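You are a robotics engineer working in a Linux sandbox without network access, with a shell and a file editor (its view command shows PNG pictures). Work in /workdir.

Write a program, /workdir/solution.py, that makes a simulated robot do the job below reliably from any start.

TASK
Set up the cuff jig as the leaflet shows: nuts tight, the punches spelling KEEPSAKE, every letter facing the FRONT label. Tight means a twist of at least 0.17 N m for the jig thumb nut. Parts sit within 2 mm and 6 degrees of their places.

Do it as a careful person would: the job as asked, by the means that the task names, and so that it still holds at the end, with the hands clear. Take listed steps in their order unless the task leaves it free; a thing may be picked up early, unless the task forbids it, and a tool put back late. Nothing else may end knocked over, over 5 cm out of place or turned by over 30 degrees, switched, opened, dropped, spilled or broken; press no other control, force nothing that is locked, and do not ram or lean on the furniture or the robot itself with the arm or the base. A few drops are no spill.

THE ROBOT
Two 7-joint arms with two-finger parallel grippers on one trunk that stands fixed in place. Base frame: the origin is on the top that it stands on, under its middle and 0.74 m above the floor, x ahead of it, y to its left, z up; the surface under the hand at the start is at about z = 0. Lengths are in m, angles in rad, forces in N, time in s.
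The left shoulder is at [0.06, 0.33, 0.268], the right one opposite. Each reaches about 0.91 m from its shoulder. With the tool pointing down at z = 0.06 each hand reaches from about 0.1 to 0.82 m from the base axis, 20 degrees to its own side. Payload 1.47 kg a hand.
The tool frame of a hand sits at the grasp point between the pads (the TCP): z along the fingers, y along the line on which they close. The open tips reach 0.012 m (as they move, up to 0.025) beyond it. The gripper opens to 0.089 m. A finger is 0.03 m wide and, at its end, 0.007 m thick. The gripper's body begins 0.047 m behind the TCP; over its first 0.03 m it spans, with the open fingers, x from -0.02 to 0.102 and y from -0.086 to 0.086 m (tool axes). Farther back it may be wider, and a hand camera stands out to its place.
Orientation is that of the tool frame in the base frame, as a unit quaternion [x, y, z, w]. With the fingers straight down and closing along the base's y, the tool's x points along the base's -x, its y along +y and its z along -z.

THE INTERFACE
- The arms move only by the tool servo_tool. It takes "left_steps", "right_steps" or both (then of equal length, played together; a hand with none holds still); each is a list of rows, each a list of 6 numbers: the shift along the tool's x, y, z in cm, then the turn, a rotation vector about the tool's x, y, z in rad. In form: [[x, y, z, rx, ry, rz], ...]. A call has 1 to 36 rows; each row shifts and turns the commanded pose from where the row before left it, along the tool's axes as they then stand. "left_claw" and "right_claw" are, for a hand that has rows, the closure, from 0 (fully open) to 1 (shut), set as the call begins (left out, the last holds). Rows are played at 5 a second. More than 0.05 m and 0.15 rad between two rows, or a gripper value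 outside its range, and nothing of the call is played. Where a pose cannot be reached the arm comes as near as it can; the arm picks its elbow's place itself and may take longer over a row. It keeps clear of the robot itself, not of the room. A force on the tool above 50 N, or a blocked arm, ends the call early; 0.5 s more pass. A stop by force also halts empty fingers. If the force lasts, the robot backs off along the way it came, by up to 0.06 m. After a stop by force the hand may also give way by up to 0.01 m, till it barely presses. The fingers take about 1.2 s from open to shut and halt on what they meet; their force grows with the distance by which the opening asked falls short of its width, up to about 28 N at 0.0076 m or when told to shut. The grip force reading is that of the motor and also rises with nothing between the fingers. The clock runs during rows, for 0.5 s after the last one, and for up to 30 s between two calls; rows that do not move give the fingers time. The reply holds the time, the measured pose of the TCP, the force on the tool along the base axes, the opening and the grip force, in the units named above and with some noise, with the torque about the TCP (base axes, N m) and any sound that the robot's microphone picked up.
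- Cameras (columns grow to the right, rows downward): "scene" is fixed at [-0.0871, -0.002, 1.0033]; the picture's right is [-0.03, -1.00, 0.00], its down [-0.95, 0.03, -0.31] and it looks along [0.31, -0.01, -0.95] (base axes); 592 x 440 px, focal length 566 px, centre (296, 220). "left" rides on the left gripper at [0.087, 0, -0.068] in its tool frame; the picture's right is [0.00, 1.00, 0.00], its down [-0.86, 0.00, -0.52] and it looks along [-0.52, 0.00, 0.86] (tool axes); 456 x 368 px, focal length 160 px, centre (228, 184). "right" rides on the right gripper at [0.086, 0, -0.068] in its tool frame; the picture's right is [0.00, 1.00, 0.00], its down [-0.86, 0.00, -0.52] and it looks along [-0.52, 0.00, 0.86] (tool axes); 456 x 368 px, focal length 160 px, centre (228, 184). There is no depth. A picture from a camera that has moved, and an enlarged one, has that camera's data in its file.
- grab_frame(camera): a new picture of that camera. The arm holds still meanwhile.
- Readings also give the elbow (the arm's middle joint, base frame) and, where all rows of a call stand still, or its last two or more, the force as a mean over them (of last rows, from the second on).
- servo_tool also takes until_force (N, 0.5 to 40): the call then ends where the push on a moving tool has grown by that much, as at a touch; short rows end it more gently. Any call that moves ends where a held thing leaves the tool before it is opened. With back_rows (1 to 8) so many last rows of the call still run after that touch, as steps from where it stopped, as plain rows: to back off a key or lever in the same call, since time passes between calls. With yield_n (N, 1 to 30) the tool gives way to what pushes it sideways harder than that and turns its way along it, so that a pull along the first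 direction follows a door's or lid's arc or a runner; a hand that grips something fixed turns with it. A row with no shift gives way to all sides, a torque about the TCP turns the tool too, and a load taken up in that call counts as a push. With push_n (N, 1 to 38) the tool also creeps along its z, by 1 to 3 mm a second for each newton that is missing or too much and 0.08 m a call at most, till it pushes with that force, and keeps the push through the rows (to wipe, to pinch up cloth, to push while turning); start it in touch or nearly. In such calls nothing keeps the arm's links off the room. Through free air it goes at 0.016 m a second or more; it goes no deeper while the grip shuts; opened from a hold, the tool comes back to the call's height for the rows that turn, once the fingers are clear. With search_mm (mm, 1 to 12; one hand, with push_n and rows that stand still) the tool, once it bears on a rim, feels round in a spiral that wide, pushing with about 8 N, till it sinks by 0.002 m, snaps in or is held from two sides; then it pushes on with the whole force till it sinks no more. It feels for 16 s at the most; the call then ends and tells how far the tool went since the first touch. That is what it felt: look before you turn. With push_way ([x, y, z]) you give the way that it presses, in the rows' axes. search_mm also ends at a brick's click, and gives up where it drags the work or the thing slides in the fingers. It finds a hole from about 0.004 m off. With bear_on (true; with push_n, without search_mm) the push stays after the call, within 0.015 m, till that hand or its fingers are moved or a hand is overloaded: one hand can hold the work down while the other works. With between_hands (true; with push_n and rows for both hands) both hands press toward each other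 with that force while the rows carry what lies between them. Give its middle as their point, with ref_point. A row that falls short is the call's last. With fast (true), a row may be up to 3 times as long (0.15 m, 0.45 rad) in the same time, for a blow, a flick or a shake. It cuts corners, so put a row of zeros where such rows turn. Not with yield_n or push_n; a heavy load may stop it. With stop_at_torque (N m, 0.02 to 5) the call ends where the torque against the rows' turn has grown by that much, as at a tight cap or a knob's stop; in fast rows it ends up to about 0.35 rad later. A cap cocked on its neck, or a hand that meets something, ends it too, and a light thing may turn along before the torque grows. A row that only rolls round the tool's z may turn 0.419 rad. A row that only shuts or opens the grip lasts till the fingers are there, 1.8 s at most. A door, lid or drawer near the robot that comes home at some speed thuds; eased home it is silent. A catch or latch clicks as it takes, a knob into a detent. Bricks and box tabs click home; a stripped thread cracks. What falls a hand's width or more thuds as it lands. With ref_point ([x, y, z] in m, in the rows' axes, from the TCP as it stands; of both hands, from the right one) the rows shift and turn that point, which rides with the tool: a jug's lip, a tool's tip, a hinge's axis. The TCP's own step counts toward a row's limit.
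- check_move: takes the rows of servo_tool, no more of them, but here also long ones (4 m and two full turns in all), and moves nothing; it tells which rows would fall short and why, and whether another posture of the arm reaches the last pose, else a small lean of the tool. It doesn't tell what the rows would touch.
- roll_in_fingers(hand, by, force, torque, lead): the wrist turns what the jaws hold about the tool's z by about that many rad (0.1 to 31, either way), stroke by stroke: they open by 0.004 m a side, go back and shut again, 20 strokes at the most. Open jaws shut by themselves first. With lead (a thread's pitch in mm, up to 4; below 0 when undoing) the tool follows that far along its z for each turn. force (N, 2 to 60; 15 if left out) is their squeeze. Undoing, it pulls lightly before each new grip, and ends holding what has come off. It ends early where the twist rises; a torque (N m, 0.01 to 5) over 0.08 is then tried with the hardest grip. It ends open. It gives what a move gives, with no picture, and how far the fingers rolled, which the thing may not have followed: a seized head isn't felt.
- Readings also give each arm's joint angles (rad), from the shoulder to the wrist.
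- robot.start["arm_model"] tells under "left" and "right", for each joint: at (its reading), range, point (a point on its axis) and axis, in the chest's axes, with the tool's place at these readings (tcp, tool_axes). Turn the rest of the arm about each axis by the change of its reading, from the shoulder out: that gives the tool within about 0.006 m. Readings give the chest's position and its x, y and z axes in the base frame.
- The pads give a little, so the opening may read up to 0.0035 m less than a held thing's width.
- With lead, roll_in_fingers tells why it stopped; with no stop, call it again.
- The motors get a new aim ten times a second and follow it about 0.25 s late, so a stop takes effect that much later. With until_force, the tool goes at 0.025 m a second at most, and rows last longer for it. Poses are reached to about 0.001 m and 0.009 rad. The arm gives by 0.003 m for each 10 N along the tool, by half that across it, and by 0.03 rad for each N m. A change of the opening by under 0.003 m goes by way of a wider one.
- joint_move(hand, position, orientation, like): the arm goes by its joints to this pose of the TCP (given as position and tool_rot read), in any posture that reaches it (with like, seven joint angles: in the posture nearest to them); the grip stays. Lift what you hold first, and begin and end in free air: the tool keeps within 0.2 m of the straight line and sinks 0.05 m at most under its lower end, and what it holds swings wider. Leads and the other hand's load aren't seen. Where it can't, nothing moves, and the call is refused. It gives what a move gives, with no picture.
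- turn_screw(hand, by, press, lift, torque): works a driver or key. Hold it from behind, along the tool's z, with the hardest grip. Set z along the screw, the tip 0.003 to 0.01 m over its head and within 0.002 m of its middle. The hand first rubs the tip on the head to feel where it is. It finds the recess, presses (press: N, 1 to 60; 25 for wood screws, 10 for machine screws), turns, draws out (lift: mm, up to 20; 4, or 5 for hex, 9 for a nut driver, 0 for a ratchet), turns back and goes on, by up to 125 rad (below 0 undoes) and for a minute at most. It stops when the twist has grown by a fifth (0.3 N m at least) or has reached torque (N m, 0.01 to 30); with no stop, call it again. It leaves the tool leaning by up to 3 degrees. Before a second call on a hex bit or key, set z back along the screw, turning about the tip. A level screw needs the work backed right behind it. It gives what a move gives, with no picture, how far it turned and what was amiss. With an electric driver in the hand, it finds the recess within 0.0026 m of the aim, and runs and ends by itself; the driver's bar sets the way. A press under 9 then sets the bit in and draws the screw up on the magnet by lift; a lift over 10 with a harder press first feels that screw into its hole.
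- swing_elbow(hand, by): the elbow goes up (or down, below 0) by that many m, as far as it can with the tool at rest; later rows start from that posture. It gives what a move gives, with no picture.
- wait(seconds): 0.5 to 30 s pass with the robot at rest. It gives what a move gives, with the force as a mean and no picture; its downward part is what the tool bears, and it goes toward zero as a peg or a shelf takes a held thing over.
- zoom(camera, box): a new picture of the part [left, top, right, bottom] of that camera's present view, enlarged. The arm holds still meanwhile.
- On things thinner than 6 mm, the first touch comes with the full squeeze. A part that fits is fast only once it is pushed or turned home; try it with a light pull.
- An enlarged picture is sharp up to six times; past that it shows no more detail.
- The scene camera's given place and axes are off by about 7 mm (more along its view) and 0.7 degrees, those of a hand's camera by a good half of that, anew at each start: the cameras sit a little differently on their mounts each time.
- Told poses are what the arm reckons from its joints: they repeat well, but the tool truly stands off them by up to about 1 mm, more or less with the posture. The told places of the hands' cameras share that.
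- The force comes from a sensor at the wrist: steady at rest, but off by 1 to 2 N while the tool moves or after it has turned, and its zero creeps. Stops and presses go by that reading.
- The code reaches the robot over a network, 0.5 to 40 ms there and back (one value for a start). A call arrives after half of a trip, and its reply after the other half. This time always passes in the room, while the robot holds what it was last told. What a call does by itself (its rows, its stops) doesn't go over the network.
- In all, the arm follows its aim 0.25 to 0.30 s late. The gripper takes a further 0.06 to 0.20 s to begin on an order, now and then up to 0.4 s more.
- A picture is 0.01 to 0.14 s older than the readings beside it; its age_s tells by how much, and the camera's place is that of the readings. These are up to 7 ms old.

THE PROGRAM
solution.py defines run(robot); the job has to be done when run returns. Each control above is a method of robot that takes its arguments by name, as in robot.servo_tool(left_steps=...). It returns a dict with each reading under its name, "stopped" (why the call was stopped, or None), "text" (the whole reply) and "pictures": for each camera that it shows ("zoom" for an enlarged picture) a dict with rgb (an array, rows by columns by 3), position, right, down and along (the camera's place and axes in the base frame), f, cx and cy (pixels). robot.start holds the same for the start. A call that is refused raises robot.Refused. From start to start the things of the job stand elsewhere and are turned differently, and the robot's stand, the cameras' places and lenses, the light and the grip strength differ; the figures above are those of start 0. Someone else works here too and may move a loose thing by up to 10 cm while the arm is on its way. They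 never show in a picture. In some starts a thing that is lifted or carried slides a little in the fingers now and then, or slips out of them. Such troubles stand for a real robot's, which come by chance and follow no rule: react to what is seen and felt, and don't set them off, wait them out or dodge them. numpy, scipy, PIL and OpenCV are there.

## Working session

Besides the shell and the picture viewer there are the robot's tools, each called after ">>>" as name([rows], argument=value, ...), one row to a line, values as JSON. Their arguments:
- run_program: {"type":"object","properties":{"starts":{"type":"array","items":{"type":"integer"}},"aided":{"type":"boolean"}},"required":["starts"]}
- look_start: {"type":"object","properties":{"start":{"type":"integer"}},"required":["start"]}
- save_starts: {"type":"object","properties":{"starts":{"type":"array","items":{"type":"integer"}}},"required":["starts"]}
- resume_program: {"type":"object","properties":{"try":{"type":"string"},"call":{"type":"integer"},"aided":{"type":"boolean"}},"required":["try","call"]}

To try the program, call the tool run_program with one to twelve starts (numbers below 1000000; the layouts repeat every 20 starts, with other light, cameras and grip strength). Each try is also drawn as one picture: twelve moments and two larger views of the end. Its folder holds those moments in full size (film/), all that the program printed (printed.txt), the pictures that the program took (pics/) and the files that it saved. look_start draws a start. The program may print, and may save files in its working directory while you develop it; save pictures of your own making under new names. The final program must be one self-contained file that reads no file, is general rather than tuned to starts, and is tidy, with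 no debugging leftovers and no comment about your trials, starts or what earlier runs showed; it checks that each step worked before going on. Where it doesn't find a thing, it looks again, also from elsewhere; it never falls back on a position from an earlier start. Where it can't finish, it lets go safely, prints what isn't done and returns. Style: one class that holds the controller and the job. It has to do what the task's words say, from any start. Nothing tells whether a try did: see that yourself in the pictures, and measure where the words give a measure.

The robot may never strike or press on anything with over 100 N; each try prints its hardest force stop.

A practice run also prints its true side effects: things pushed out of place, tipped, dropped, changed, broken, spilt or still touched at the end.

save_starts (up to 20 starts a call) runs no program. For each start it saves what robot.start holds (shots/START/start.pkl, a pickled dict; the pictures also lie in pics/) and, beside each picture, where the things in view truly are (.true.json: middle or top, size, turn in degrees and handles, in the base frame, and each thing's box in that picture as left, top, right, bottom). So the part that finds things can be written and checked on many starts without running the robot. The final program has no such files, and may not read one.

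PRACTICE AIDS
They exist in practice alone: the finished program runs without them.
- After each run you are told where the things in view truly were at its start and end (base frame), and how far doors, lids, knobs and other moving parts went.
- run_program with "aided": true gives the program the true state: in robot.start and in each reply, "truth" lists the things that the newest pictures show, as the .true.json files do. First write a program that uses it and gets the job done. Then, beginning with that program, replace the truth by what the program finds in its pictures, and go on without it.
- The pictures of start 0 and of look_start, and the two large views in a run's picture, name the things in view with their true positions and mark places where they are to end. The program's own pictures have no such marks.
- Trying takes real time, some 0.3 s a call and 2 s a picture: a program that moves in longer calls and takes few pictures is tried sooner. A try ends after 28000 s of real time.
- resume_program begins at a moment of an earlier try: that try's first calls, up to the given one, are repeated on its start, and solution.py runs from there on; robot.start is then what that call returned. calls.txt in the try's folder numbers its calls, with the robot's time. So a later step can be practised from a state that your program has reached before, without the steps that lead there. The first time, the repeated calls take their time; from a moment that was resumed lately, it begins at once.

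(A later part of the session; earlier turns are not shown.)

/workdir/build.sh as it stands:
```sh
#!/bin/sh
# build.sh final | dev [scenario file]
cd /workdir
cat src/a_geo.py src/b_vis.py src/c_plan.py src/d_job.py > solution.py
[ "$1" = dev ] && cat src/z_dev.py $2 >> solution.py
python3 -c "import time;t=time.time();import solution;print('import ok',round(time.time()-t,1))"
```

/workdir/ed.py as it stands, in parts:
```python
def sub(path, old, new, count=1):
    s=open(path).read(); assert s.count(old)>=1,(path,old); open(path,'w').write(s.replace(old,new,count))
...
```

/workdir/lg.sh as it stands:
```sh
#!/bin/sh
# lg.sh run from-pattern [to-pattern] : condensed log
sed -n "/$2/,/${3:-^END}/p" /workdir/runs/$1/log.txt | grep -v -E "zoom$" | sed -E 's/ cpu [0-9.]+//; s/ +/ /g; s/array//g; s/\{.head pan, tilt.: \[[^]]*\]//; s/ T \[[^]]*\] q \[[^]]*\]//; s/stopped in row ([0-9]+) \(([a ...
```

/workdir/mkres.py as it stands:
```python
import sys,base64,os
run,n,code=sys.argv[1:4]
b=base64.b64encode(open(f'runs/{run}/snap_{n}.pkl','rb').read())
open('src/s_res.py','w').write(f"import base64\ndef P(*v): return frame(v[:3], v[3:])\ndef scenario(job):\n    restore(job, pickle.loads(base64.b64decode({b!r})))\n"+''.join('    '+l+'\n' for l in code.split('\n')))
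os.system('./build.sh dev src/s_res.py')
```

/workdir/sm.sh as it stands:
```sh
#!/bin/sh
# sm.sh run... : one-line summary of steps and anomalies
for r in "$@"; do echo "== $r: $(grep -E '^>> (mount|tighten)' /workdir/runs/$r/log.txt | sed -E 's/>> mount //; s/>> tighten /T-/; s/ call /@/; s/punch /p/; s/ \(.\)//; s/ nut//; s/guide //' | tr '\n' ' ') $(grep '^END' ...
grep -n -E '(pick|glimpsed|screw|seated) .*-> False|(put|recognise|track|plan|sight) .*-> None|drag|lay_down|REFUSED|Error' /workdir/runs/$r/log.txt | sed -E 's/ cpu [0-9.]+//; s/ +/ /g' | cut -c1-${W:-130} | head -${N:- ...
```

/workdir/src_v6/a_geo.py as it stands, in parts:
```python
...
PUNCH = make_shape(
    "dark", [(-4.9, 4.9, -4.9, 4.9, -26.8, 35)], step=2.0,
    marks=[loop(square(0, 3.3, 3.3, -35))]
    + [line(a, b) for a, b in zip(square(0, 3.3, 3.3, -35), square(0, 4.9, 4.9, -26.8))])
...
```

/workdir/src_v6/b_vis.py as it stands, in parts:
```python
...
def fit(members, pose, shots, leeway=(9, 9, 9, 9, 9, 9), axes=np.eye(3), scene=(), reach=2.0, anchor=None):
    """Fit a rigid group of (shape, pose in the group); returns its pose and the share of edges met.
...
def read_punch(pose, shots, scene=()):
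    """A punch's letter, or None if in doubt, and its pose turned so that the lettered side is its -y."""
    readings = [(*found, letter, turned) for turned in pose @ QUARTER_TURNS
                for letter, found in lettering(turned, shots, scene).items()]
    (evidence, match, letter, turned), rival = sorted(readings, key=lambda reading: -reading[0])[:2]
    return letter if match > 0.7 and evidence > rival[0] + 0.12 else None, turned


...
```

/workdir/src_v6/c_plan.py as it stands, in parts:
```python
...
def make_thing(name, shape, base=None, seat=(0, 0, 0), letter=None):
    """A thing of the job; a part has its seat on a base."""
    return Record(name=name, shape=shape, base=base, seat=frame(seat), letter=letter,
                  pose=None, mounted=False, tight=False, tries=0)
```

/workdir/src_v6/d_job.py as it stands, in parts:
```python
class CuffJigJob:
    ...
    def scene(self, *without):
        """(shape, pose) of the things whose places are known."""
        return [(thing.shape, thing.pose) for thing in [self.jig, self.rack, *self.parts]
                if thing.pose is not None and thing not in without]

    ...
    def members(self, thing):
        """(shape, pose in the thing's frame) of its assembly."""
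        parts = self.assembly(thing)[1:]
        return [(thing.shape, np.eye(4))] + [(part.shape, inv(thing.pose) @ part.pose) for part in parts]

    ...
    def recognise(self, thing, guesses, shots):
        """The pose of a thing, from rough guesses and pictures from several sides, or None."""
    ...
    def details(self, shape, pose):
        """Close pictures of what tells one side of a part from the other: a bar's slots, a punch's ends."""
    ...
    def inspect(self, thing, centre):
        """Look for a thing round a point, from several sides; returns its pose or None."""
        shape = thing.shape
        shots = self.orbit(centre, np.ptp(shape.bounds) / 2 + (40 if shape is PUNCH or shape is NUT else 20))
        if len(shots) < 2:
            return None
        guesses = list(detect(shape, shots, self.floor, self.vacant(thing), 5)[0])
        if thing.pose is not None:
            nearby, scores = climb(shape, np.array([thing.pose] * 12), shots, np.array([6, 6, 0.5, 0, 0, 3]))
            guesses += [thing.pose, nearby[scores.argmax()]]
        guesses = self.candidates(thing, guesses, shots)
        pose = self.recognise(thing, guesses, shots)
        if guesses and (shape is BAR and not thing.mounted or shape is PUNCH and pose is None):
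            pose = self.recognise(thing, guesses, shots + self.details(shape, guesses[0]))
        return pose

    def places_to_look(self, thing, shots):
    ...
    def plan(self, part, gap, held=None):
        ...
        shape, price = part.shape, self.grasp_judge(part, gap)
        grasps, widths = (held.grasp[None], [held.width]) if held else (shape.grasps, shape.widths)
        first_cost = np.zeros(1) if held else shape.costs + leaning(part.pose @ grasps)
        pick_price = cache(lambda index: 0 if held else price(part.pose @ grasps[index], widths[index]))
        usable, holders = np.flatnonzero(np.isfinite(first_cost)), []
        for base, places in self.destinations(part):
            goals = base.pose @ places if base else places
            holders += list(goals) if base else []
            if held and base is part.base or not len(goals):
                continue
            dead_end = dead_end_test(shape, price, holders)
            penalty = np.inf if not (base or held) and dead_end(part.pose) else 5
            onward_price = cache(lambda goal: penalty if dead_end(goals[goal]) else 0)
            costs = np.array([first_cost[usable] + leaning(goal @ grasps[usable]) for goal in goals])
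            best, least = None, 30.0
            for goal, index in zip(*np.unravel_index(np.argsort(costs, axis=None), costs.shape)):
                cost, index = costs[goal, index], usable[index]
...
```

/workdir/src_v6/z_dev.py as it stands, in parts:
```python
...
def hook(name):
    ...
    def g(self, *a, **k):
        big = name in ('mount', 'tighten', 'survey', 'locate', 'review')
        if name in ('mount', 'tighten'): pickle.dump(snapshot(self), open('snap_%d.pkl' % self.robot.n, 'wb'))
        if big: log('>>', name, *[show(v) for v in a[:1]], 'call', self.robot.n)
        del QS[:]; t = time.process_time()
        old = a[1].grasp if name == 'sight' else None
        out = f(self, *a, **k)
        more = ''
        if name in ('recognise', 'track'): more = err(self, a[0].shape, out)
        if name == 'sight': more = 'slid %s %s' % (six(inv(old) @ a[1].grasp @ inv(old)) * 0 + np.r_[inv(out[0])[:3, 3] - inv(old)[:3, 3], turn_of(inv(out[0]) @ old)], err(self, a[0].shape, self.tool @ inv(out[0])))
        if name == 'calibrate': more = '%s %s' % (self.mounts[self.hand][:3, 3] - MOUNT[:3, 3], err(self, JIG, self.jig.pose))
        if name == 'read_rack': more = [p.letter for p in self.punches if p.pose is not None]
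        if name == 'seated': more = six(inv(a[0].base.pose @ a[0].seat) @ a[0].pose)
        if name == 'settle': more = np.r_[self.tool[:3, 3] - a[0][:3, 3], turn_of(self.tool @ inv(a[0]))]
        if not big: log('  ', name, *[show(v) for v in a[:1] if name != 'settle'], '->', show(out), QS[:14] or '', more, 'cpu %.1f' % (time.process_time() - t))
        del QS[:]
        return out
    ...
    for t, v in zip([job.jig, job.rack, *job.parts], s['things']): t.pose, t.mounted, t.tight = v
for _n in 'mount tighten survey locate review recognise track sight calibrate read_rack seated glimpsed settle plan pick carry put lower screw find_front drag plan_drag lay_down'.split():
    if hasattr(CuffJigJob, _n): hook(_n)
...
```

View /workdir/runs/032_start102/film.png

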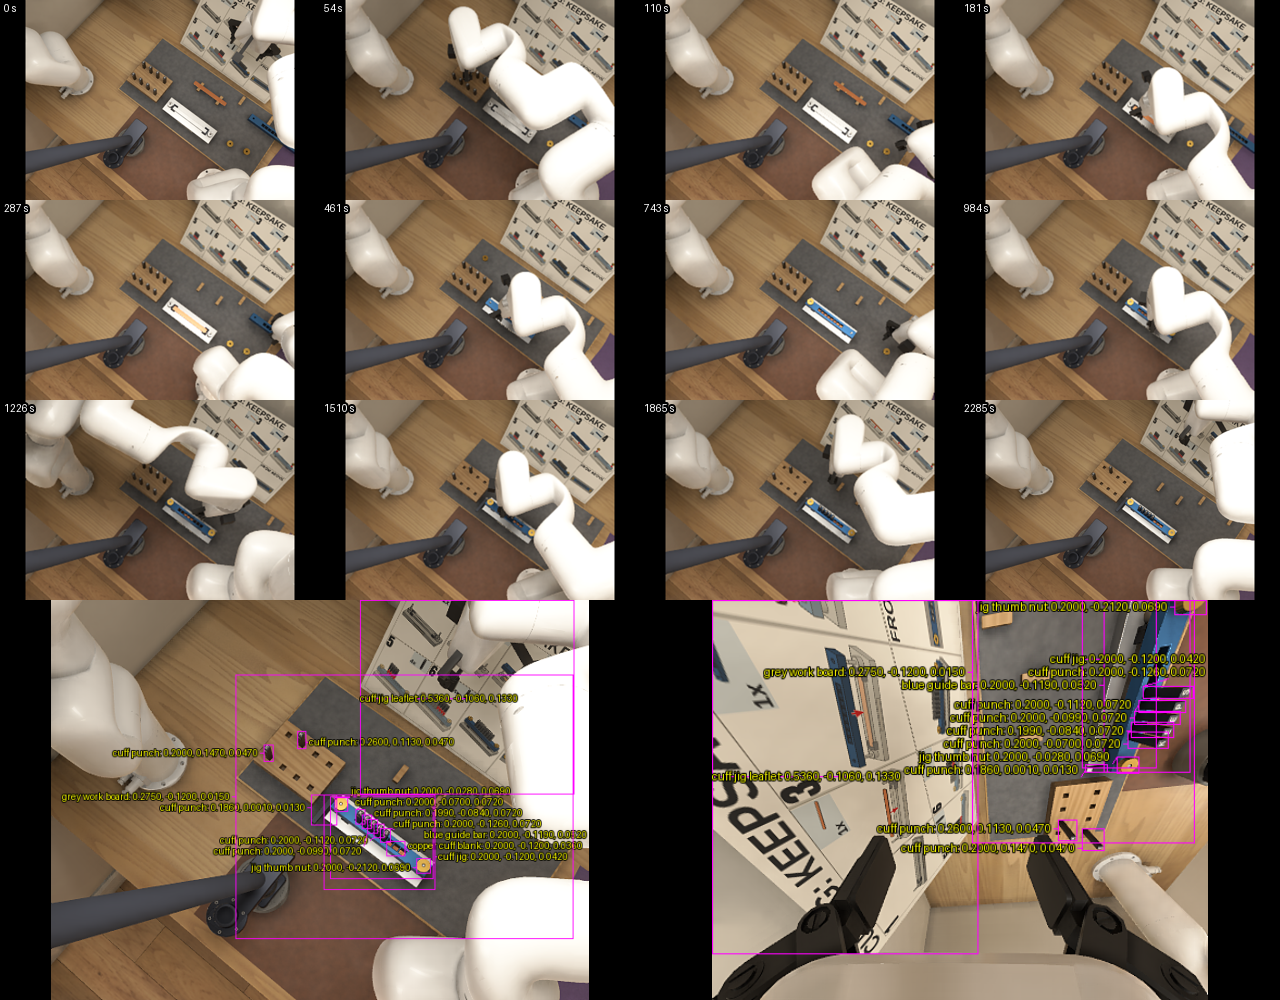

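```bash
cd /workdir && sed -n 650,770p runs/032_start102/calls.txt | awk '{printf "%s:%s:%s ", $1,$2,substr($4,1,2)}'; echo; cat > sheet.py <<'E'
import sys,glob,os,cv2,numpy as np
d=sys.argv[1]; a,b=int(sys.argv[2]),int(sys.argv[3]); cols=int(sys.argv[4]) if len(sys.argv)>4 else 4
sc=float(sys.argv[5]) if len(sys.argv)>5 else 0.75
fs=sorted([(int(os.path.basename(f).split('_')[0]),f) for f in glob.glob(f'runs/{d}/pics/*_zoom.png')])
ims=[]
for n,f in fs:
    if a<=n<=b:
        im=cv2.imread(f); im=cv2.resize(im,(int(456*sc),int(368*sc)),interpolation=cv2.INTER_AREA); cv2.putText(im,str(n),(3,18),0,0.6,(0,255,255),2); ims.append(im)
while len(ims)%cols: ims.append(ims[0]*0)
cv2.imwrite('sheet.png',np.vstack([np.hstack(ims[i:i+cols]) for i in range(0,len(ims),cols)]))
print(len(ims))
E
python3 sheet.py 032_start102 715 790 5 0.62
```

```text
650:1464.5:se 651:1465.6:se 652:1466.8:se 653:1468.5:se 654:1469.9:jo 655:1469.9:zo 656:1473.0:jo 657:1473.0:zo 658:1476.2:jo 659:1476.2:zo 660:1486.6:jo 661:1486.6:zo 662:1489.7:jo 663:1489.7:zo 664:1492.8:jo 665:1492.8:zo 666:1501.1:jo 667:1501.1:zo 668:1505.3:jo 669:1505.3:zo 670:1510.0:jo 671:1510.0:zo 672:1513.1:jo 673:1513.1:zo 674:1516.2:jo 675:1516.2:zo 676:1523.0:jo 677:1523.0:zo 678:1526.1:jo 679:1526.1:zo 680:1529.2:jo 681:1529.2:zo 682:1537.5:jo 683:1537.5:zo 684:1541.6:jo 685:1541.6:zo 686:1545.8:jo 687:1545.8:zo 688:1549.0:jo 689:1549.0:zo 690:1552.1:jo 691:1552.1:zo 692:1557.2:jo 693:1557.2:zo 694:1561.4:jo 695:1561.4:zo 696:1562.7:se 697:1564.0:jo 698:1564.0:zo 699:1567.1:jo 700:1567.1:zo 701:1570.2:jo 702:1570.2:zo 703:1574.2:jo 704:1574.2:zo 705:1578.5:jo 706:1578.5:zo 707:1583.8:jo 708:1583.8:zo 709:1588.5:jo 710:1588.5:zo 711:1591.7:jo 712:1591.7:zo 713:1592.5:se 714:1595.5:jo 715:1595.6:zo 716:1598.7:jo 717:1598.7:zo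 718:1602.8:se 719:1604.8:jo 720:1604.8:zo 721:1609.0:jo 722:1609.0:zo 723:1612.8:jo 724:1612.8:zo 725:1616.1:jo 726:1616.1:zo 727:1619.2:jo 728:1619.2:zo 729:1626.4:jo 730:1626.4:zo 731:1627.2:se 732:1631.3:jo 733:1631.3:zo 734:1633.4:se 735:1635.0:jo 736:1635.0:zo 737:1635.7:se 738:1638.8:jo 739:1638.8:zo 740:1641.9:jo 741:1641.9:zo 742:1645.5:se 743:1650.8:jo 744:1650.8:zo 745:1651.6:se 746:1655.7:jo 747:1655.7:zo 748:1659.5:jo 749:1659.5:zo 750:1664.2:jo 751:1664.2:zo 752:1667.8:jo 753:1667.8:zo 754:1671.7:jo 755:1671.7:zo 756:1674.8:jo 757:1674.8:zo 758:1680.8:jo 759:1680.8:zo 760:1681.5:se 761:1685.7:jo 762:1685.7:zo 763:1688.1:se 764:1689.4:jo 765:1689.4:zo 766:1692.5:jo 767:1692.5:zo 768:1695.7:jo 769:1695.7:zo 770:1699.6:se 
40
```

View /workdir/sheet.png

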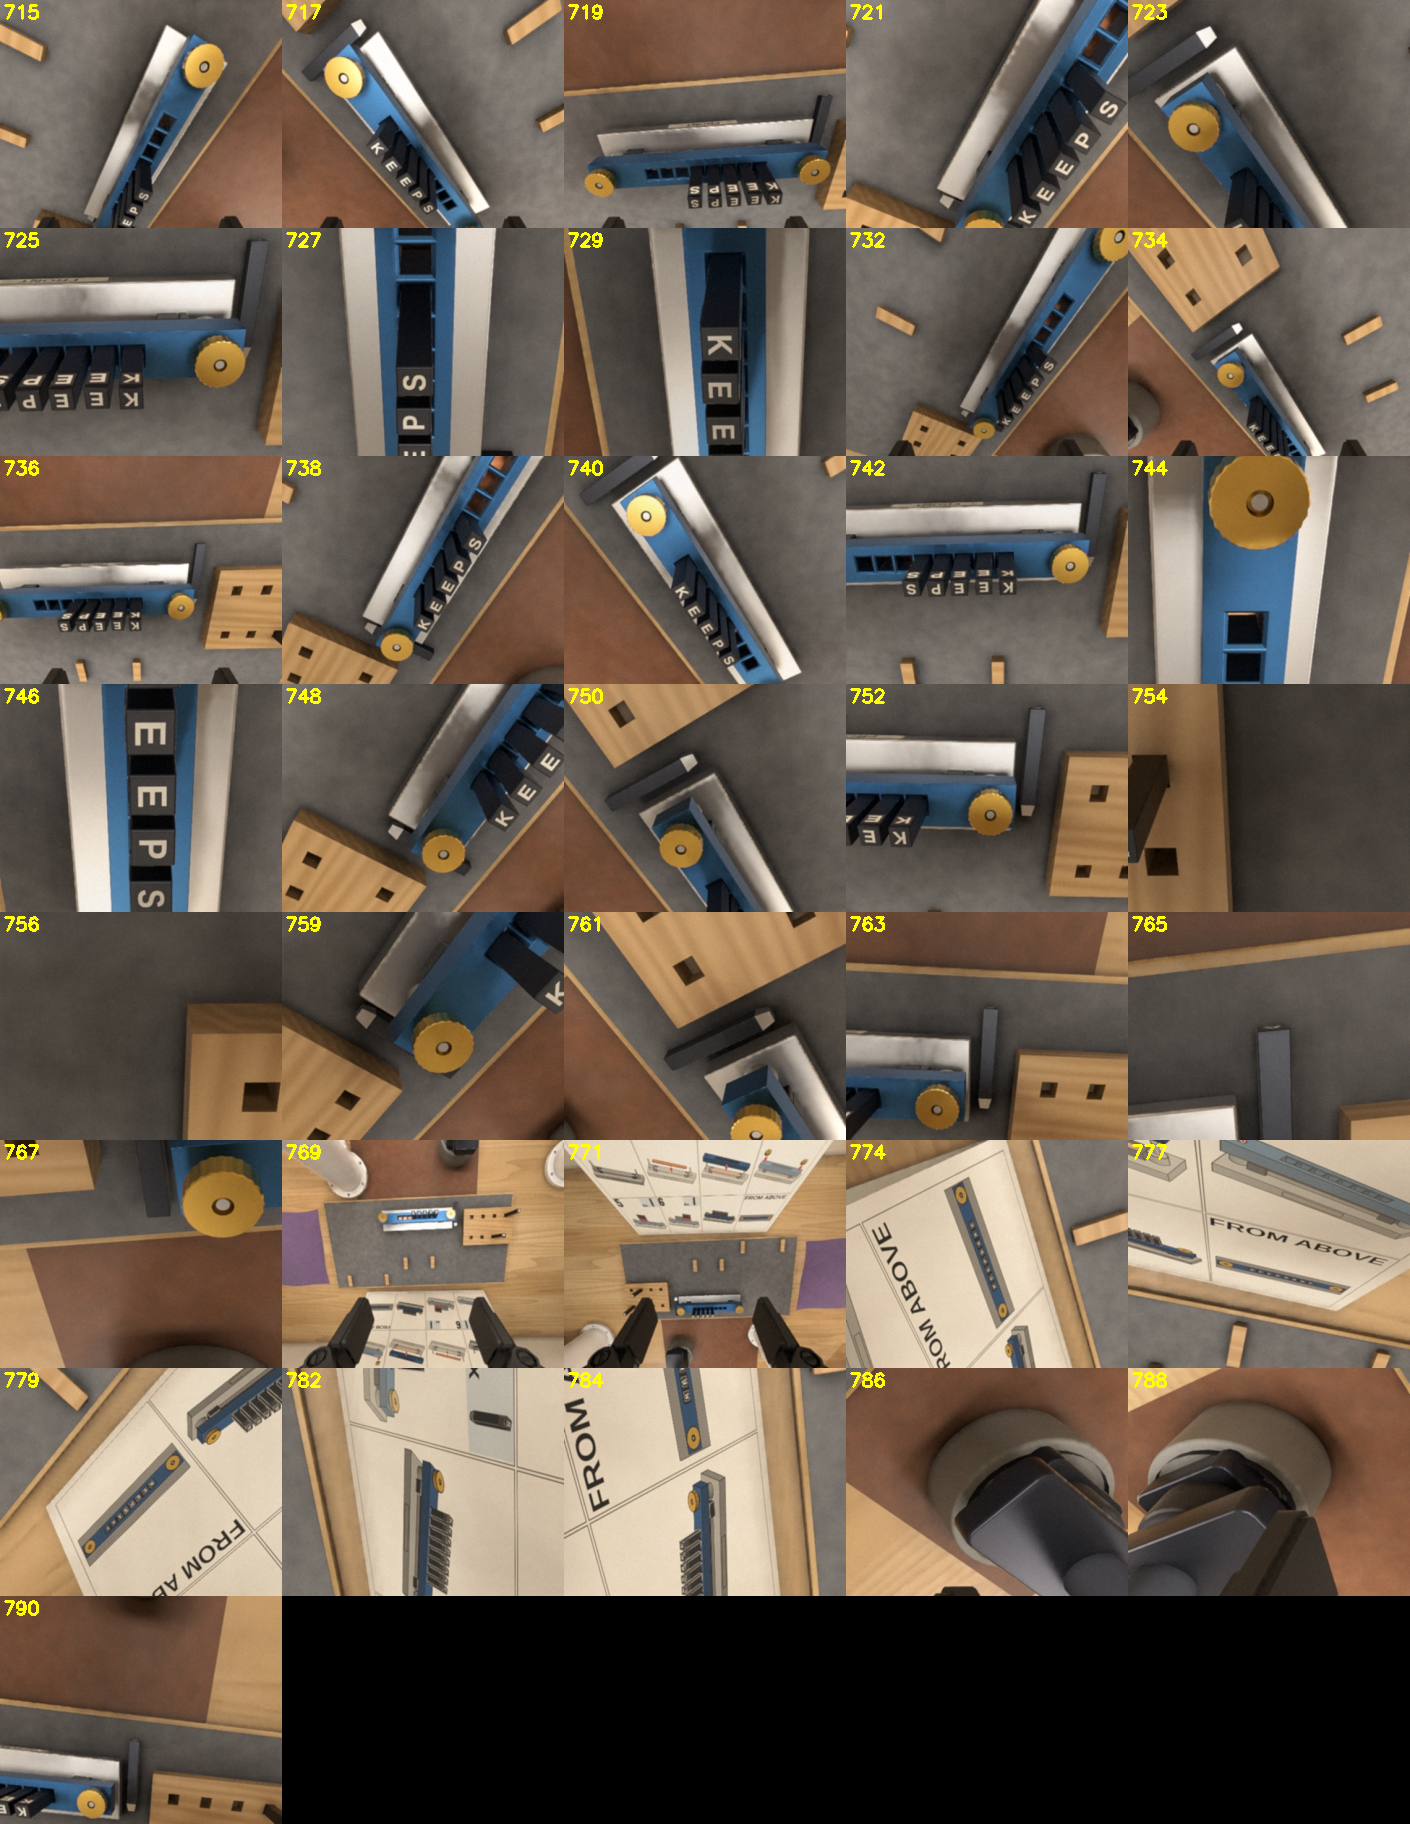

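View /workdir/runs/032_start103/film.png

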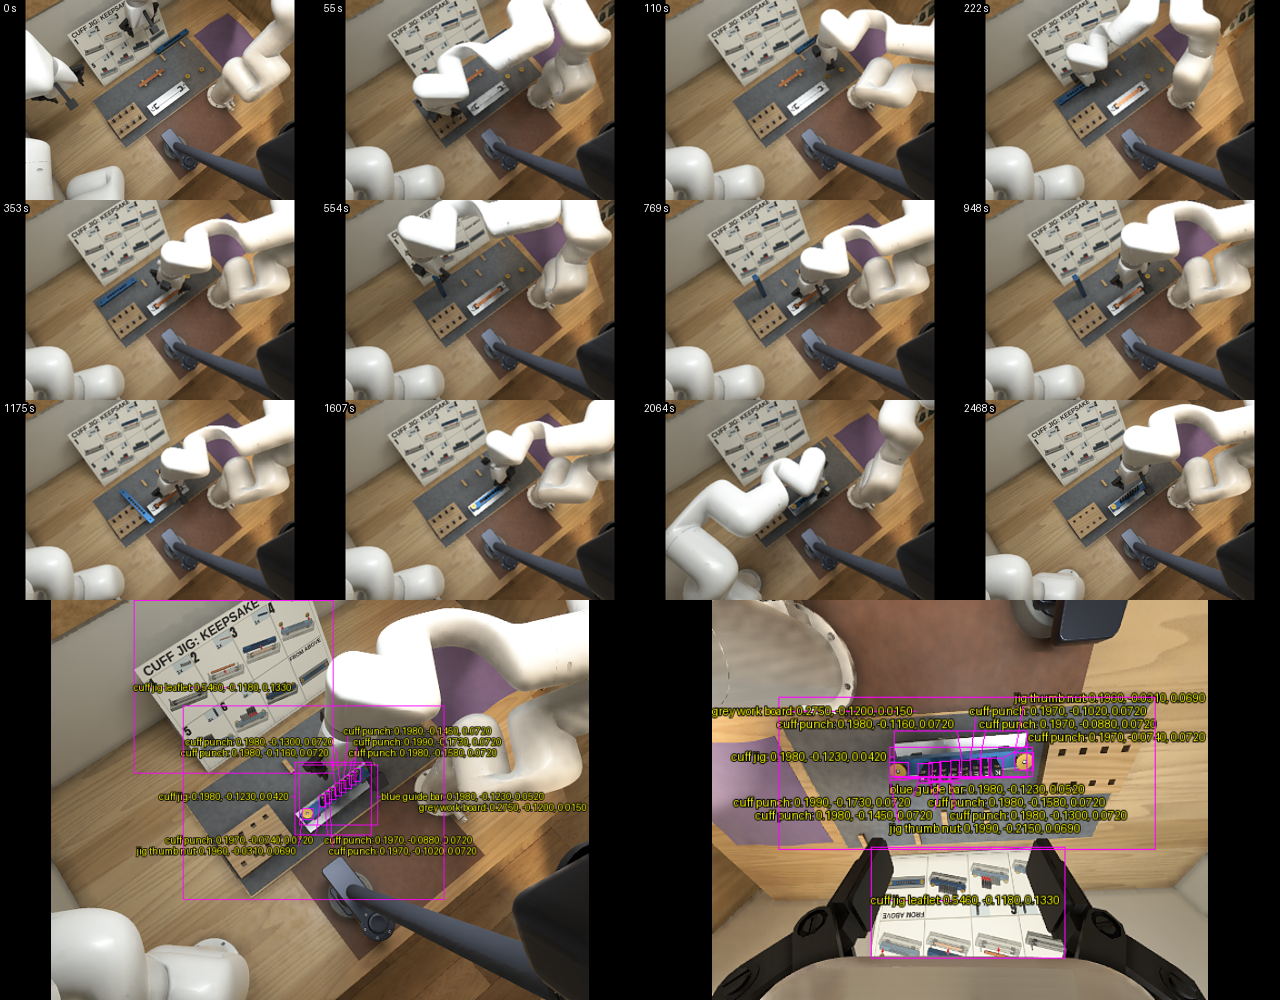

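```bash
cd /workdir && for s in 100 101 102 103 104 105 106 107 108 109; do echo $s $(grep -m1 roll runs/032_start$s/calls.txt) / $(grep -c roll runs/032_start$s/calls.txt) / $(grep roll runs/032_start$s/calls.txt | tail -1) / $(tail -1 runs/032_start$s/calls.txt); done; cat ed.py
```

```text
100 252 543.7 s roll_in_fingers / 6 / 305 884.0 s roll_in_fingers / 562 1344.6 s servo_tool
101 297 625.0 s roll_in_fingers / 6 / 348 958.1 s roll_in_fingers / 610 1429.2 s servo_tool
102 449 868.0 s roll_in_fingers / 6 / 499 1196.9 s roll_in_fingers / 1072 2285.3 s zoom
103 872 1710.7 s roll_in_fingers / 6 / 927 2052.9 s roll_in_fingers / 1161 2467.8 s servo_tool
104 351 726.7 s roll_in_fingers / 6 / 403 1049.2 s roll_in_fingers / 674 1548.3 s servo_tool
105 290 587.5 s roll_in_fingers / 6 / 339 911.3 s roll_in_fingers / 605 1403.7 s servo_tool
106 225 478.4 s roll_in_fingers / 6 / 274 806.0 s roll_in_fingers / 502 1206.3 s servo_tool
107 239 498.0 s roll_in_fingers / 6 / 289 830.5 s roll_in_fingers / 478 1154.4 s servo_tool
108 248 509.0 s roll_in_fingers / 6 / 288 809.9 s roll_in_fingers / 470 1100.7 s servo_tool
109 217 468.0 s roll_in_fingers / 7 / 271 856.3 s roll_in_fingers / 475 1210.5 s servo_tool
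def sub(path, old, new, count=1):
    s=open(path).read(); assert s.count(old)>=1,(path,old); open(path,'w').write(s.replace(old,new,count))
def cut(path, a, b, new):
    s=open(path).read(); i=s.index(a); j=s.index(b,i) if b else len(s); open(path,'w').write(s[:i]+new+s[j:])
A,B,C,D,Z=['/workdir/src/'+f for f in ('a_geo.py','b_vis.py','c_plan.py','d_job.py','z_dev.py')]
```

```bash
cd /workdir && sed -n 100,700p runs/032_start103/calls.txt | awk '{c=substr($4,1,1); if ($1%50==0) printf "\n%s(%s) ", $1,$2; printf "%s", c}'; echo; cat > sheet2.py <<'E'
import sys,glob,os,cv2,numpy as np
# pictures taken right after a servo call (close looks while handling)
d=sys.argv[1]; a,b=int(sys.argv[2]),int(sys.argv[3]); cols=6; sc=0.52
calls=[l.split()[3] for l in open(f'runs/{d}/calls.txt')]
fs=sorted([(int(os.path.basename(f).split('_')[0]),f) for f in glob.glob(f'runs/{d}/pics/*_zoom.png')])
zs=[i for i,c in enumerate(calls) if c=='zoom']
ims=[]
for i,(n,f) in zip(zs,fs):
    if a<=i+1<=b and calls[i-1]=='servo_tool':
        im=cv2.imread(f); im=cv2.resize(im,(int(456*sc),int(368*sc)),interpolation=cv2.INTER_AREA); cv2.putText(im,f'c{i+1} p{n}',(3,18),0,0.55,(0,255,255),2); ims.append(im)
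while len(ims)%cols: ims.append(ims[0]*0)
cv2.imwrite('sheet.png',np.vstack([np.hstack(ims[i:i+cols]) for i in range(0,len(ims),cols)]))
print(len(ims))
E
python3 sheet2.py 032_start103 100 700
```

```text
100(183.6) zsjsszzzsssssszzsszzsssssssssjzjzjzjzjzjzjzjzjzjss
150(276.8) zzzssssssssjzjzjzjzjzjzjzjzjzssjzjzjzjzzjzzjzzjssz
200(367.8) zzssssssssjzjzjzjzjzjzjzjzjzssjzjzjzjzzjzzjzzjsszz
250(456.7) zsssssszzszzsssssssssjzjzjzsjzjzjzsjzjzjzssjzjzjzs
300(554.1) jzjzjzsjzjzjzssjzjzjzsjzjzjzsjzjzjzssjzjzjzsjzjzjz
350(653.8) sjzjzjzssjzjzjzsjzjzjzsjzjzjzssjzjzjzsjzjzjzsjzjzj
400(754.3) zssjzjzjzsjzjzjzsjzjzjzssjzjzjzsjzjzjzsjzjzjzssjzj
450(853.4) zjzsjzjzjzsjzjzjzssjzjzjzsjzjzjzsjzjzjzssjzjzjzsjz
500(956.5) jzjzsjzjzjzssjzjzjzsjzjzjzsjzjzjzssjzjzjzsjzjzjzsj
550(1055.9) zjzjzsjsszzzssssssssjzjzjzsjzjzjzsjzjzjzjzjzjzjzjz
600(1159.7) jzssjzjzjzjzzjzzjzzjsszzzssssszzszzsssssssssjzjzjz
650(1239.1) sjzjzjzsjzjzjzsjsszzzsssssszzsszzszzsssssssssjzjzj
700(1325.1) z
18
```

View /workdir/sheet.png

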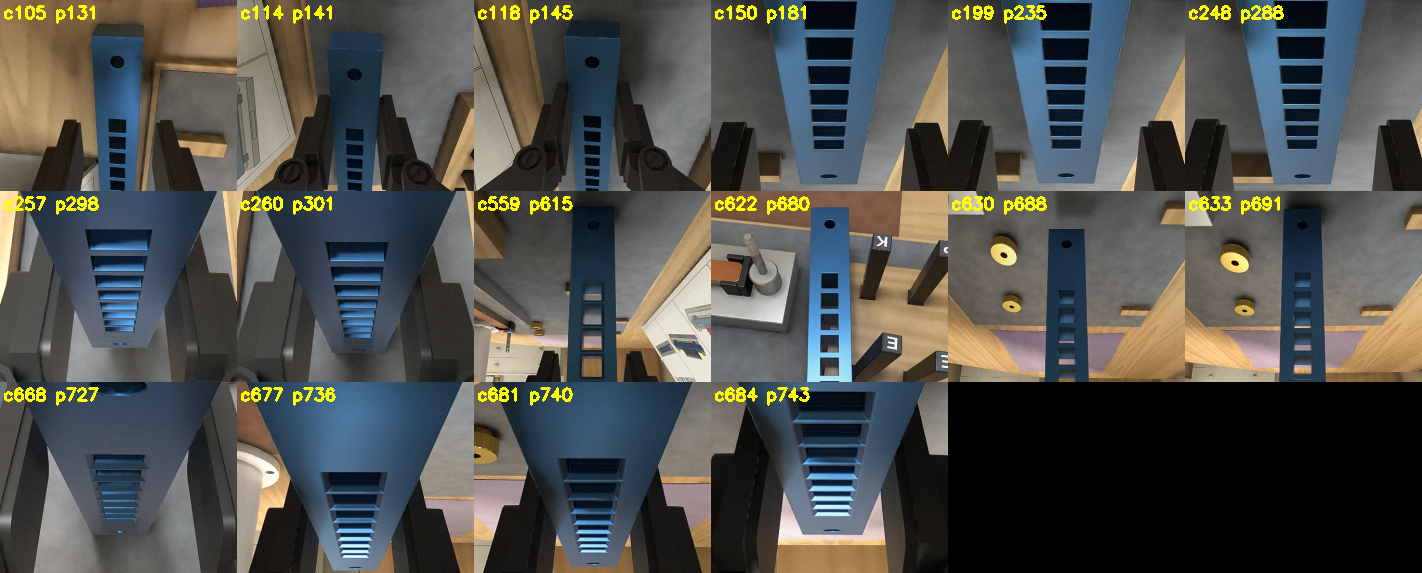

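```bash
cd /workdir && cat > /tmp/e1.py <<'E'
import sys; sys.path.insert(0,'/workdir')
from ed import *
sub(C,'''                  pose=None, mounted=False, tight=False, tries=0)''','''                  pose=None, unread=False, mounted=False, tight=False, tries=0)''')
sub(D,'''            pose = self.recognise(thing, guesses, shots + self.details(shape, guesses[0]))
        return pose
''','''            shots += self.details(shape, guesses[0])
            pose = self.recognise(thing, guesses, shots)
        thing.unread = shape is PUNCH and pose is None
        return self.illegible(thing, guesses, shots) if thing.unread else pose

    def illegible(self, punch, poses, shots):
        """Of these poses, one at which a punch plainly lies but shows no letter, or None."""
        for pose in poses:
            pose, quality = fit(self.members(punch), pose, shots, scene=self.scene(punch))
            if quality > 0.55 and pose[2, 2] < 0.7 and read_punch(pose, shots, self.scene(punch))[0] is None:
                return pose
        return None
''')
sub(D,'''            if held and base is part.base or not len(goals):''','''            if (held or part.unread) and base is part.base or not len(goals):''')
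sub(Z,"drag plan_drag lay_down'","drag plan_drag lay_down illegible'")
sub(Z,"if name in ('recognise', 'track')","if name in ('recognise', 'track', 'illegible')")
E
python3 /tmp/e1.py && ./build.sh dev
```

```text
import ok 0.9
```

>>> run_program(starts=[102,103], aided=true)

```text
start 102: the program ran to its end; ended at 1138 s after 486 calls; force stops 0; side effects: none; picture: runs/033_start102/film.png
truly, at the start (base frame, m): copper cuff blank middle [0.335, -0.12, 0.021], turned -90.0 degrees; blue guide bar middle [0.352, -0.399, 0.018], turned -90.0 degrees; cuff punch middle [0.26, 0.113, 0.047], turned -90.0 degrees; cuff punch middle [0.2, 0.147, 0.047], turned -90.0 degrees; cuff punch middle [0.26, 0.045, 0.047], turned -90.0 degrees; cuff punch middle [0.2, 0.079, 0.047], turned -90.0 degrees; cuff punch middle [0.26, 0.147, 0.047], turned -90.0 degrees; cuff punch middle [0.2, 0.113, 0.047], turned -90.0 degrees; cuff punch middle [0.2, 0.045, 0.047], turned -90.0 degrees; cuff punch middle [0.26, 0.079, 0.047], turned -90.0 degrees; jig thumb nut middle [0.221, -0.291, 0.015], turned -64.0 degrees; jig thumb nut middle [0.235, -0.355, 0.015], turned -90.0 degrees; cuff jig leaflet middle [0.536, -0.106, 0.133], turned -91.0 degrees; grey work board middle [0.275, -0.12, 0.015], turned -90.0 degrees; cuff jig middle [0.2, -0.12, 0.042], turned -90.0 degrees
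truly, at the end (base frame, m): copper cuff blank middle [0.2, -0.12, 0.036], turned -90.0 degrees; blue guide bar middle [0.2, -0.121, 0.052], turned -90.0 degrees; cuff punch middle [0.2, -0.156, 0.072], turned -90.0 degrees; cuff punch middle [0.2, -0.17, 0.072], turned -90.0 degrees; cuff punch middle [0.2, -0.086, 0.072], turned -90.0 degrees; cuff punch middle [0.201, -0.114, 0.072], turned -90.0 degrees; cuff punch middle [0.2, -0.128, 0.072], turned -91.0 degrees; cuff punch middle [0.2, -0.142, 0.072], turned -90.0 degrees; cuff punch middle [0.2, -0.072, 0.072], turned -90.0 degrees; cuff punch middle [0.201, -0.1, 0.072], turned -90.0 degrees; jig thumb nut middle [0.2, -0.028, 0.069], turned 131.0 degrees; jig thumb nut middle [0.2, -0.212, 0.069], turned -83.0 degrees; cuff jig middle [0.2, -0.12, 0.042], turned -90.0 degrees; grey work board middle [0.275, -0.12, 0.015], turned -90.0 degrees; cuff jig leaflet middle [0.536, -0.106, 0.133], turned -91.0 degrees

start 103: the program ran to its end; ended at 1548 s after 686 calls; force stops 0; side effects: none; picture: runs/033_start103/film.png
truly, at the start (base frame, m): copper cuff blank middle [0.335, -0.12, 0.021], turned -90.0 degrees; blue guide bar middle [0.438, -0.333, 0.01], turned -89.0 degrees; cuff punch middle [0.26, 0.113, 0.047], turned -90.0 degrees; cuff punch middle [0.2, 0.147, 0.047], turned -90.0 degrees; cuff punch middle [0.26, 0.045, 0.047], turned -90.0 degrees; cuff punch middle [0.2, 0.079, 0.047], turned -90.0 degrees; cuff punch middle [0.26, 0.147, 0.047], turned -90.0 degrees; cuff punch middle [0.2, 0.113, 0.047], turned -90.0 degrees; cuff punch middle [0.2, 0.045, 0.047], turned -90.0 degrees; cuff punch middle [0.26, 0.079, 0.047], turned -90.0 degrees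; jig thumb nut middle [0.232, -0.266, 0.015], turned -105.0 degrees; jig thumb nut middle [0.218, -0.345, 0.015], turned 103.0 degrees; cuff jig leaflet middle [0.546, -0.118, 0.133], turned -89.0 degrees; grey work board middle [0.275, -0.12, 0.015], turned -90.0 degrees; cuff jig middle [0.2, -0.12, 0.042], turned -90.0 degrees
truly, at the end (base frame, m): copper cuff blank middle [0.2, -0.12, 0.036], turned 90.0 degrees; blue guide bar middle [0.2, -0.12, 0.052], turned -90.0 degrees; cuff punch middle [0.2, -0.155, 0.072], turned -89.0 degrees; cuff punch middle [0.2, -0.169, 0.072], turned -90.0 degrees; cuff punch middle [0.2, -0.085, 0.072], turned -90.0 degrees; cuff punch middle [0.2, -0.113, 0.072], turned -90.0 degrees; cuff punch middle [0.2, -0.127, 0.072], turned -89.0 degrees; cuff punch middle [0.2, -0.141, 0.072], turned -90.0 degrees; cuff punch middle [0.2, -0.071, 0.072], turned -89.0 degrees; cuff punch middle [0.2, -0.099, 0.072], turned -90.0 degrees; jig thumb nut middle [0.2, -0.028, 0.069], turned -27.0 degrees; jig thumb nut middle [0.2, -0.212, 0.069], turned 142.0 degrees; cuff jig middle [0.2, -0.12, 0.042], turned -90.0 degrees; grey work board middle [0.275, -0.12, 0.015], turned -90.0 degrees; cuff jig leaflet middle [0.546, -0.118, 0.133], turned -89.0 degrees
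```

```bash
cd /workdir && ./sm.sh 033_start102 033_start103; sed -n 630,660p runs/032_start102/calls.txt | awk '{printf "%s:%s:%s ", $1,$2,substr($4,1,2)}'
```

```text
== 033_start102: blank@72 bar@109 left@150 right@185 T-left@218 T-right@256 p1@297 p2@323 p3@358 p4@376 p5@394 p6@412 p7@430 p8@450  END 1138.5 [] [np.True_, np.True_]
== 033_start103: blank@67 bar@126 bar@172 bar@221 bar@258 bar@305 left@347 right@380 T-left@409 T-right@447 p1@486 p2@513 p3@545 p4@562 p5@582 p6@600 p7@619 p8@652  END 1548.1 [] [np.True_, np.True_]
236: seated guide bar -> False [-173.6 181. -34.1 180. 0.5 -0.2]
254: put guide bar -> None 
304: seated guide bar -> False [-173.4 180.6 -34. 180. 0.8 -0.2]
312: track guide bar -> None [0.01] 
313: pick guide bar -> False 
353: seated guide bar -> False [-200.4 133.7 -34.2 -180. 2.4 0.2]
418: seated guide bar -> False [115. 93.6 62. -35.1 84.9 35.1]
768: glimpsed punch 2 (E) -> False 
969: glimpsed punch 7 (K) -> False 
630:1432.9:se 631:1437.5:se 632:1439.8:se 633:1439.8:zo 634:1441.7:se 635:1442.5:se 636:1442.5:zo 637:1446.2:se 638:1447.3:se 639:1448.5:se 640:1448.5:zo 641:1450.0:se 642:1451.8:jo 643:1452.6:se 644:1454.9:se 645:1454.9:zo 646:1455.9:se 647:1457.6:se 648:1459.6:se 649:1460.7:se 650:1464.5:se 651:1465.6:se 652:1466.8:se 653:1468.5:se 654:1469.9:jo 655:1469.9:zo 656:1473.0:jo 657:1473.0:zo 658:1476.2:jo 659:1476.2:zo 660:1486.6:jo 
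```

```bash
cd /workdir && python3 mkres.py 033_start102 412 'job.punches[5].pose = raised(job.bar.pose @ job.punches[5].seat, -44)
job.locate(job.jig)
job.locate(job.punches[5])
job.work()' ; ./lg.sh 033_start103 'mount guide bar call 172' 'mount guide bar call 305' | cut -c1-190 | grep -v joint | head -90
```

```text
import ok 2.5
>> mount guide bar call 172
 plan guide bar -> ('grasp', ([-11.9, 0. , -20.6, 46.6, -0. , 173.9]), None, ([348. , 46. , 114.5, -69.3, 69.3, 69.3])) 
 . 174 servo r t 315.2 [380.5 66.1 112.6 -89.5 -29.7 -0.2] w 35.2 F [-0.2, -0.3, -0.4] 
 . 175 servo r t 317.5 [380.4 66. 71.2 -89.7 -30.1 0.3] w 35.2 F [0.2, 0.0, 0.6] 
 track guide bar -> [ 380.7 54.1 18.5 -127.6 126.8 0.2] [0.98] ERR [-0.3 0.1 0.5] tilt 180/179.9
 . 179 servo r t 318.6 [381.6 66. 63. -89.5 -29.7 -0.2] w 35.2 F [-0.1, 0.1, 0.0] 
 settle -> None [ 0.9 0. -0.2 0.1 0.2 0. ]
 . 180 servo r t 320.4 [380.1 66.8 39.1 -89.5 -29.7 -0.2] w 35.2 F [0.5, -0.3, 0.3] 
 . 181 servo r t 322.3 [379.9 66.8 39. -89.5 -29.7 -0.1] w 26.0 F [-1.0, -1.7, 1.6] 
 pick guide bar -> True 
 . 182 servo r t 323.3 [380.2 66.3 47.6 -89.5 -29.7 -0.2] w 26.0 F [0.1, -0.4, -2.3] 
 . 183 servo r t 325.2 [380.4 67.4 150.8 -89.7 -29.4 0.2] w 0.0 F [-0.4, -0.2, 1.7] stopped in row 7 (right hand): the held thing left the tool; the commanded pose is now the measured one 
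 carry guide bar -> None 
 put guide bar -> None 
 . 184 servo r t 326.7 [379.7 66.7 148.4 -89.3 -29.7 -0.3] w 34.7 F [0.4, -0.6, -0.3] 
 . 185 servo r t 327.9 [379.9 66.4 183.7 -89.3 -29.6 -0.3] w 34.7 F [0.1, -0.5, -0.3] 
 . 186 servo r t 329.5 [380. 66.4 183.6 -89.3 -29.6 -0.3] w 88.8 F [0.1, -0.4, -0.3] 
>> locate jig call 186
 recognise jig -> [ 200.3 -119.5 8.5 0. 0. -90. ] [0.71, 0.71, 0.71, 0.63] ERR [0.3 0.5 0. ] tilt 0/0.0
>> locate guide bar call 192
 recognise guide bar -> [ 380.8 54.2 18.3 -127.8 126.6 0.2] [('chamfer', 0.0), 0.89, 0.89, 0.89, 0.89, 0.89, 0.42] ERR [-0.2 1.2 0.3] tilt 180/179.9
 recognise guide bar -> [ 380.7 54.2 18.5 -127.8 126.6 0.1] [('chamfer', 89.0), 0.93, 0.93, 0.93, 0.92, 0.92, 0.4] ERR [-0.3 1.2 0.5] tilt 180/179.9
>> review call 204
 . 205 servo r t 370.1 [380.5 54.2 117.8 -10.1 15.1 -0.1] w 88.8 F [0.4, -0.1, -0.3] 
>> locate jig call 205
 . 206 servo r t 370.8 [380.7 54.4 121.8 -10.1 15.1 -0.1] w 88.8 F [0.4, -0.7, -0.6] 
 recognise jig -> [ 200.3 -119.3 8.5 0. 0. -90. ] [0.71, 0.71, 0.71, 0.71, 0.63] ERR [0.3 0.7 0. ] tilt 0/0.0
 recognise blank -> [ 199.8 -119.5 36. 0.1 0.1 -89.9] [0.8, 0.8, 0.8] ERR [-0.2 0.5 0. ] tilt 0/0.1
 seated blank -> True [ 0.1 -0.4 -0.5 0. 0.1 0.1]
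 seated blank -> True [ 0.1 -0.4 -0.5 0. 0.1 0.1]
 seated guide bar -> False [-173.4 180.6 -34. 180. 0.8 -0.2]
>> mount guide bar call 221
 plan guide bar -> ('grasp', ([-11.9, 0. , -20.6, 46.6, -0. , 173.9]), None, ([356. , 14. , 114.5, -69.3, 69.3, 69.3])) 
 . 223 servo r t 403.3 [380.8 66.1 122.6 -89.4 -29.9 -0.2] w 35.2 F [-0.2, -0.1, 0.0] 
 . 224 servo r t 406.1 [380.9 66.2 70.6 -89.4 -29.9 -0.2] w 35.2 F [0.2, -0.2, 0.0] 
 track guide bar -> None [0.01] 
 pick guide bar -> False 
 . 227 servo r t 407.7 [380.8 65.7 71. -89.3 -30.1 0.1] w 88.8 F [0.3, 0.1, 0.1] 
>> locate jig call 227
 . 228 servo r t 408.9 [380.4 65.2 139.5 -89.3 -29.9 0.1] w 88.8 F [0.8, 0.0, 0.1] 
 recognise jig -> [ 200.2 -119.3 8.5 0. 0. -89.9] [0.69, 0.69, 0.69, 0.69, 0.62] ERR [0.2 0.7 0. ] tilt 0/0.0
>> locate guide bar call 234
 recognise guide bar -> [ 333.6 81.4 18. -125.5 128.8 0.3] [('chamfer', 0.0), 0.93, 0.93, 0.93, 0.93, 0.93, 0.44] ERR [-0.4 1.4 0. ] tilt 180/179.8
 recognise guide bar -> [ 333.6 81.4 18.1 -125.5 128.8 0.2] [('chamfer', -124.5), 0.95, 0.95, 0.95, 0.95, 0.95, 0.35] ERR [-0.4 1.4 0.1] tilt 180/179.8
 recognise guide bar -> [ 333.8 81.2 18.2 -125.6 128.8 0.1] [('chamfer', 0.0), 0.89, 0.89, 0.89, 0.89, 0.89, 0.89, 0.89, 0.36, 0.45] ERR [-0.2 1.2 0.2] tilt 180/179.9
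 recognise guide bar -> [ 333.7 81.3 18.4 -125.6 128.8 0.1] [('chamfer', -115.0), 0.93, 0.93, 0.93, 0.93, 0.93, 0.93, 0.93, 0.45, 0.45] ERR [-0.3 1.3 0.4] tilt 180/179.9
 seated guide bar -> False [-200.4 133.7 -34.2 -180. 2.4 0.2]
>> mount guide bar call 258
 plan guide bar -> ('grasp', ([ 59.7, -0. , -19.7, -68.9, 0. , 166.3]), None, ([ 292. , -234. , 114.5, 100.8, -41.8, 100.8])) 
 . 259 servo r t 477.6 [333.4 81.2 141.2 -3.6 15.1 0.1] w 88.8 F [0.8, -0.2, -0.7] 
 . 261 servo r t 481.6 [332. 21.5 140.3 -91.5 45.2 -0.2] w 34.7 F [0.4, -0.2, -0.6] 
 . 262 servo r t 485.1 [332.4 22.1 71.3 -91.5 45.2 -0.2] w 34.7 F [-0.1, -0.1, 0.3] 
 track guide bar -> [ 333.8 81. 18.5 -125.6 128.8 0.1] [0.99] ERR [-0.2 1. 0.5] tilt 180/179.9
 . 266 servo r t 486.2 [332.5 21.2 61.4 -91.6 44.8 0.3] w 34.7 F [-0.2, 0.0, -0.1] 
 settle -> None [ 0.3 -0.1 -0.6 -0.3 -0.2 -0.4]
 . 267 servo r t 488.0 [332.2 21.2 37.6 -91.2 45.4 0.1] w 34.7 F [0.3, -0.3, 0.0] 
 . 268 servo r t 489.8 [332.3 21.1 37.7 -91.4 45.5 0. ] w 26.0 F [0.9, -0.1, 0.0] 
 pick guide bar -> True 
 . 269 servo r t 490.5 [331.4 21.4 45.4 -91.2 45.2 0.1] w 26.0 F [-0.1, 0.1, -2.5] 
 . 270 servo r t 498.3 [ 181.6 -159.8 396.4 -42. -8.7 -17.4] w 26.0 F [-0.1, -0.3, -2.2] 
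 . 271 servo r t 500.3 [ 278.2 -222.7 395.8 -44.9 -44.7 0. ] w 26.0 F [0.2, -0.2, -2.1] 
 . 272 servo r t 507.9 [ 278.5 -221.7 222. -45. -45.2 0.1] w 26.0 F [0.1, -0.3, -2.7] 
 carry guide bar -> None 
 sight guide bar -> [2] [0.92, 0.72, 0.64, 0.49, 0.53, 0.52, 0.67, 0.7, 0.58, 0.59, 0.45, 0.47, 0.47, 0.86] slid [-0.6 0.1 -0.4 -0. -0.3 0.1] ERR [0.4 0.6 1.1] tilt 89/89.6
 . 275 servo r t 511.3 [ 278.6 -220.2 178.7 -45. -44.5 -0. ] w 26.0 F [-0.1, -0.2, -2.3] 
 settle -> None [ 0.1 0.3 -0.9 0.2 0.1 -0.1]
 sight guide bar -> [2] [0.9, 0.67, 0.67, 0.52, 0.51, 0.52, 0.65, 0.66, 0.61, 0.62, 0.44, 0.46, 0.46, 0.89] slid [-0.2 0.1 -0.3 -0. -0.4 0.1] ERR [-0.1 0.6 0.2] tilt 90/90.1
 . 278 servo r t 513.4 [ 278.7 -220.3 180.3 -45. -44.5 0.1] w 26.0 F [-0.1, 0.2, -2.6] 
 . 279 servo r t 514.2 [ 278.3 -221.2 179.7 -44.5 -44.5 -0.6] w 26.0 F [0.3, 0.0, -2.3] 
 . 280 servo r t 514.9 [ 278.8 -220.5 180.2 -45.1 -44.9 0.2] w 26.0 F [0.1, 0.2, -2.4] 
 settle -> None [ 0.1 0.2 0.2 -0. -0.4 -0.1]
 . 281 servo r t 516.3 [ 279.4 -220.8 174.1 -45.1 -44.9 0.2] w 26.0 F [-0.4, -0.3, -2.1] TOUCH 3
 lower [ 278.7 -220.7 174. 52.4 126.9 -21.6] -> 0.13653184207981894 
 put guide bar -> [ 292. -234. 114.5 100.8 -41.8 100.8] 
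 . 282 servo r t 517.9 [ 279.4 -220.8 174.2 -45.1 -44.9 0.2] w 34.7 F [-0.2, -0.3, 0.2] 
 . 283 servo r t 519.0 [ 278.9 -221.1 208.8 -45.1 -44.9 0.2] w 34.7 F [-0.3, -0.1, 0.0] 
 . 284 servo r t 520.6 [ 278.8 -221. 208.7 -45.1 -44.9 0.2] w 88.8 F [0.0, -0.2, 0.1] 
>> locate jig call 284
 . 285 servo r t 521.6 [ 279.1 -220.3 268.3 -44.9 -44.7 0.2] w 88.8 F [-0.5, -0.7, 0.2] 
 recognise jig -> [ 200.3 -119.4 8.5 0. 0. -89.9] [0.65, 0.65, 0.65, 0.65, 0.6, 0.6] ERR [0.3 0.6 0. ] tilt 0/0.0
>> locate guide bar call 291
 . 292 servo r t 537.0 [ 199.9 -120.5 262.8 -3.8 -0.1 -0.1] w 88.8 F [-0.1, -0.4, -0.1] 
 recognise guide bar -> [ 294.1 -234.3 114.5 35.3 84.9 -35.3] [('chamfer', 0.0), 0.66, 0.66, 0.66, 0.66, 0.66, 0.51, 0.38] ERR [ 0.1 -0.3 0.5] tilt 90/90.0
 . 299 servo r t 551.2 [ 291.7 -233.9 272. -37.4 -0.1 0.1] w 88.8 F [-0.4, 0.1, -0.4] 
 recognise guide bar -> [ 294.1 -234.3 114.5 35.2 84.9 -35.2] [('chamfer', 0.0), 0.75, 0.75, 0.75, 0.75, 0.75, 0.54, 0.29] ERR [ 0.1 -0.3 0.5] tilt 90/90.0
 seated guide bar -> False [115. 93.6 62. -35.1 84.9 35.1]
>> mount guide bar call 305
```

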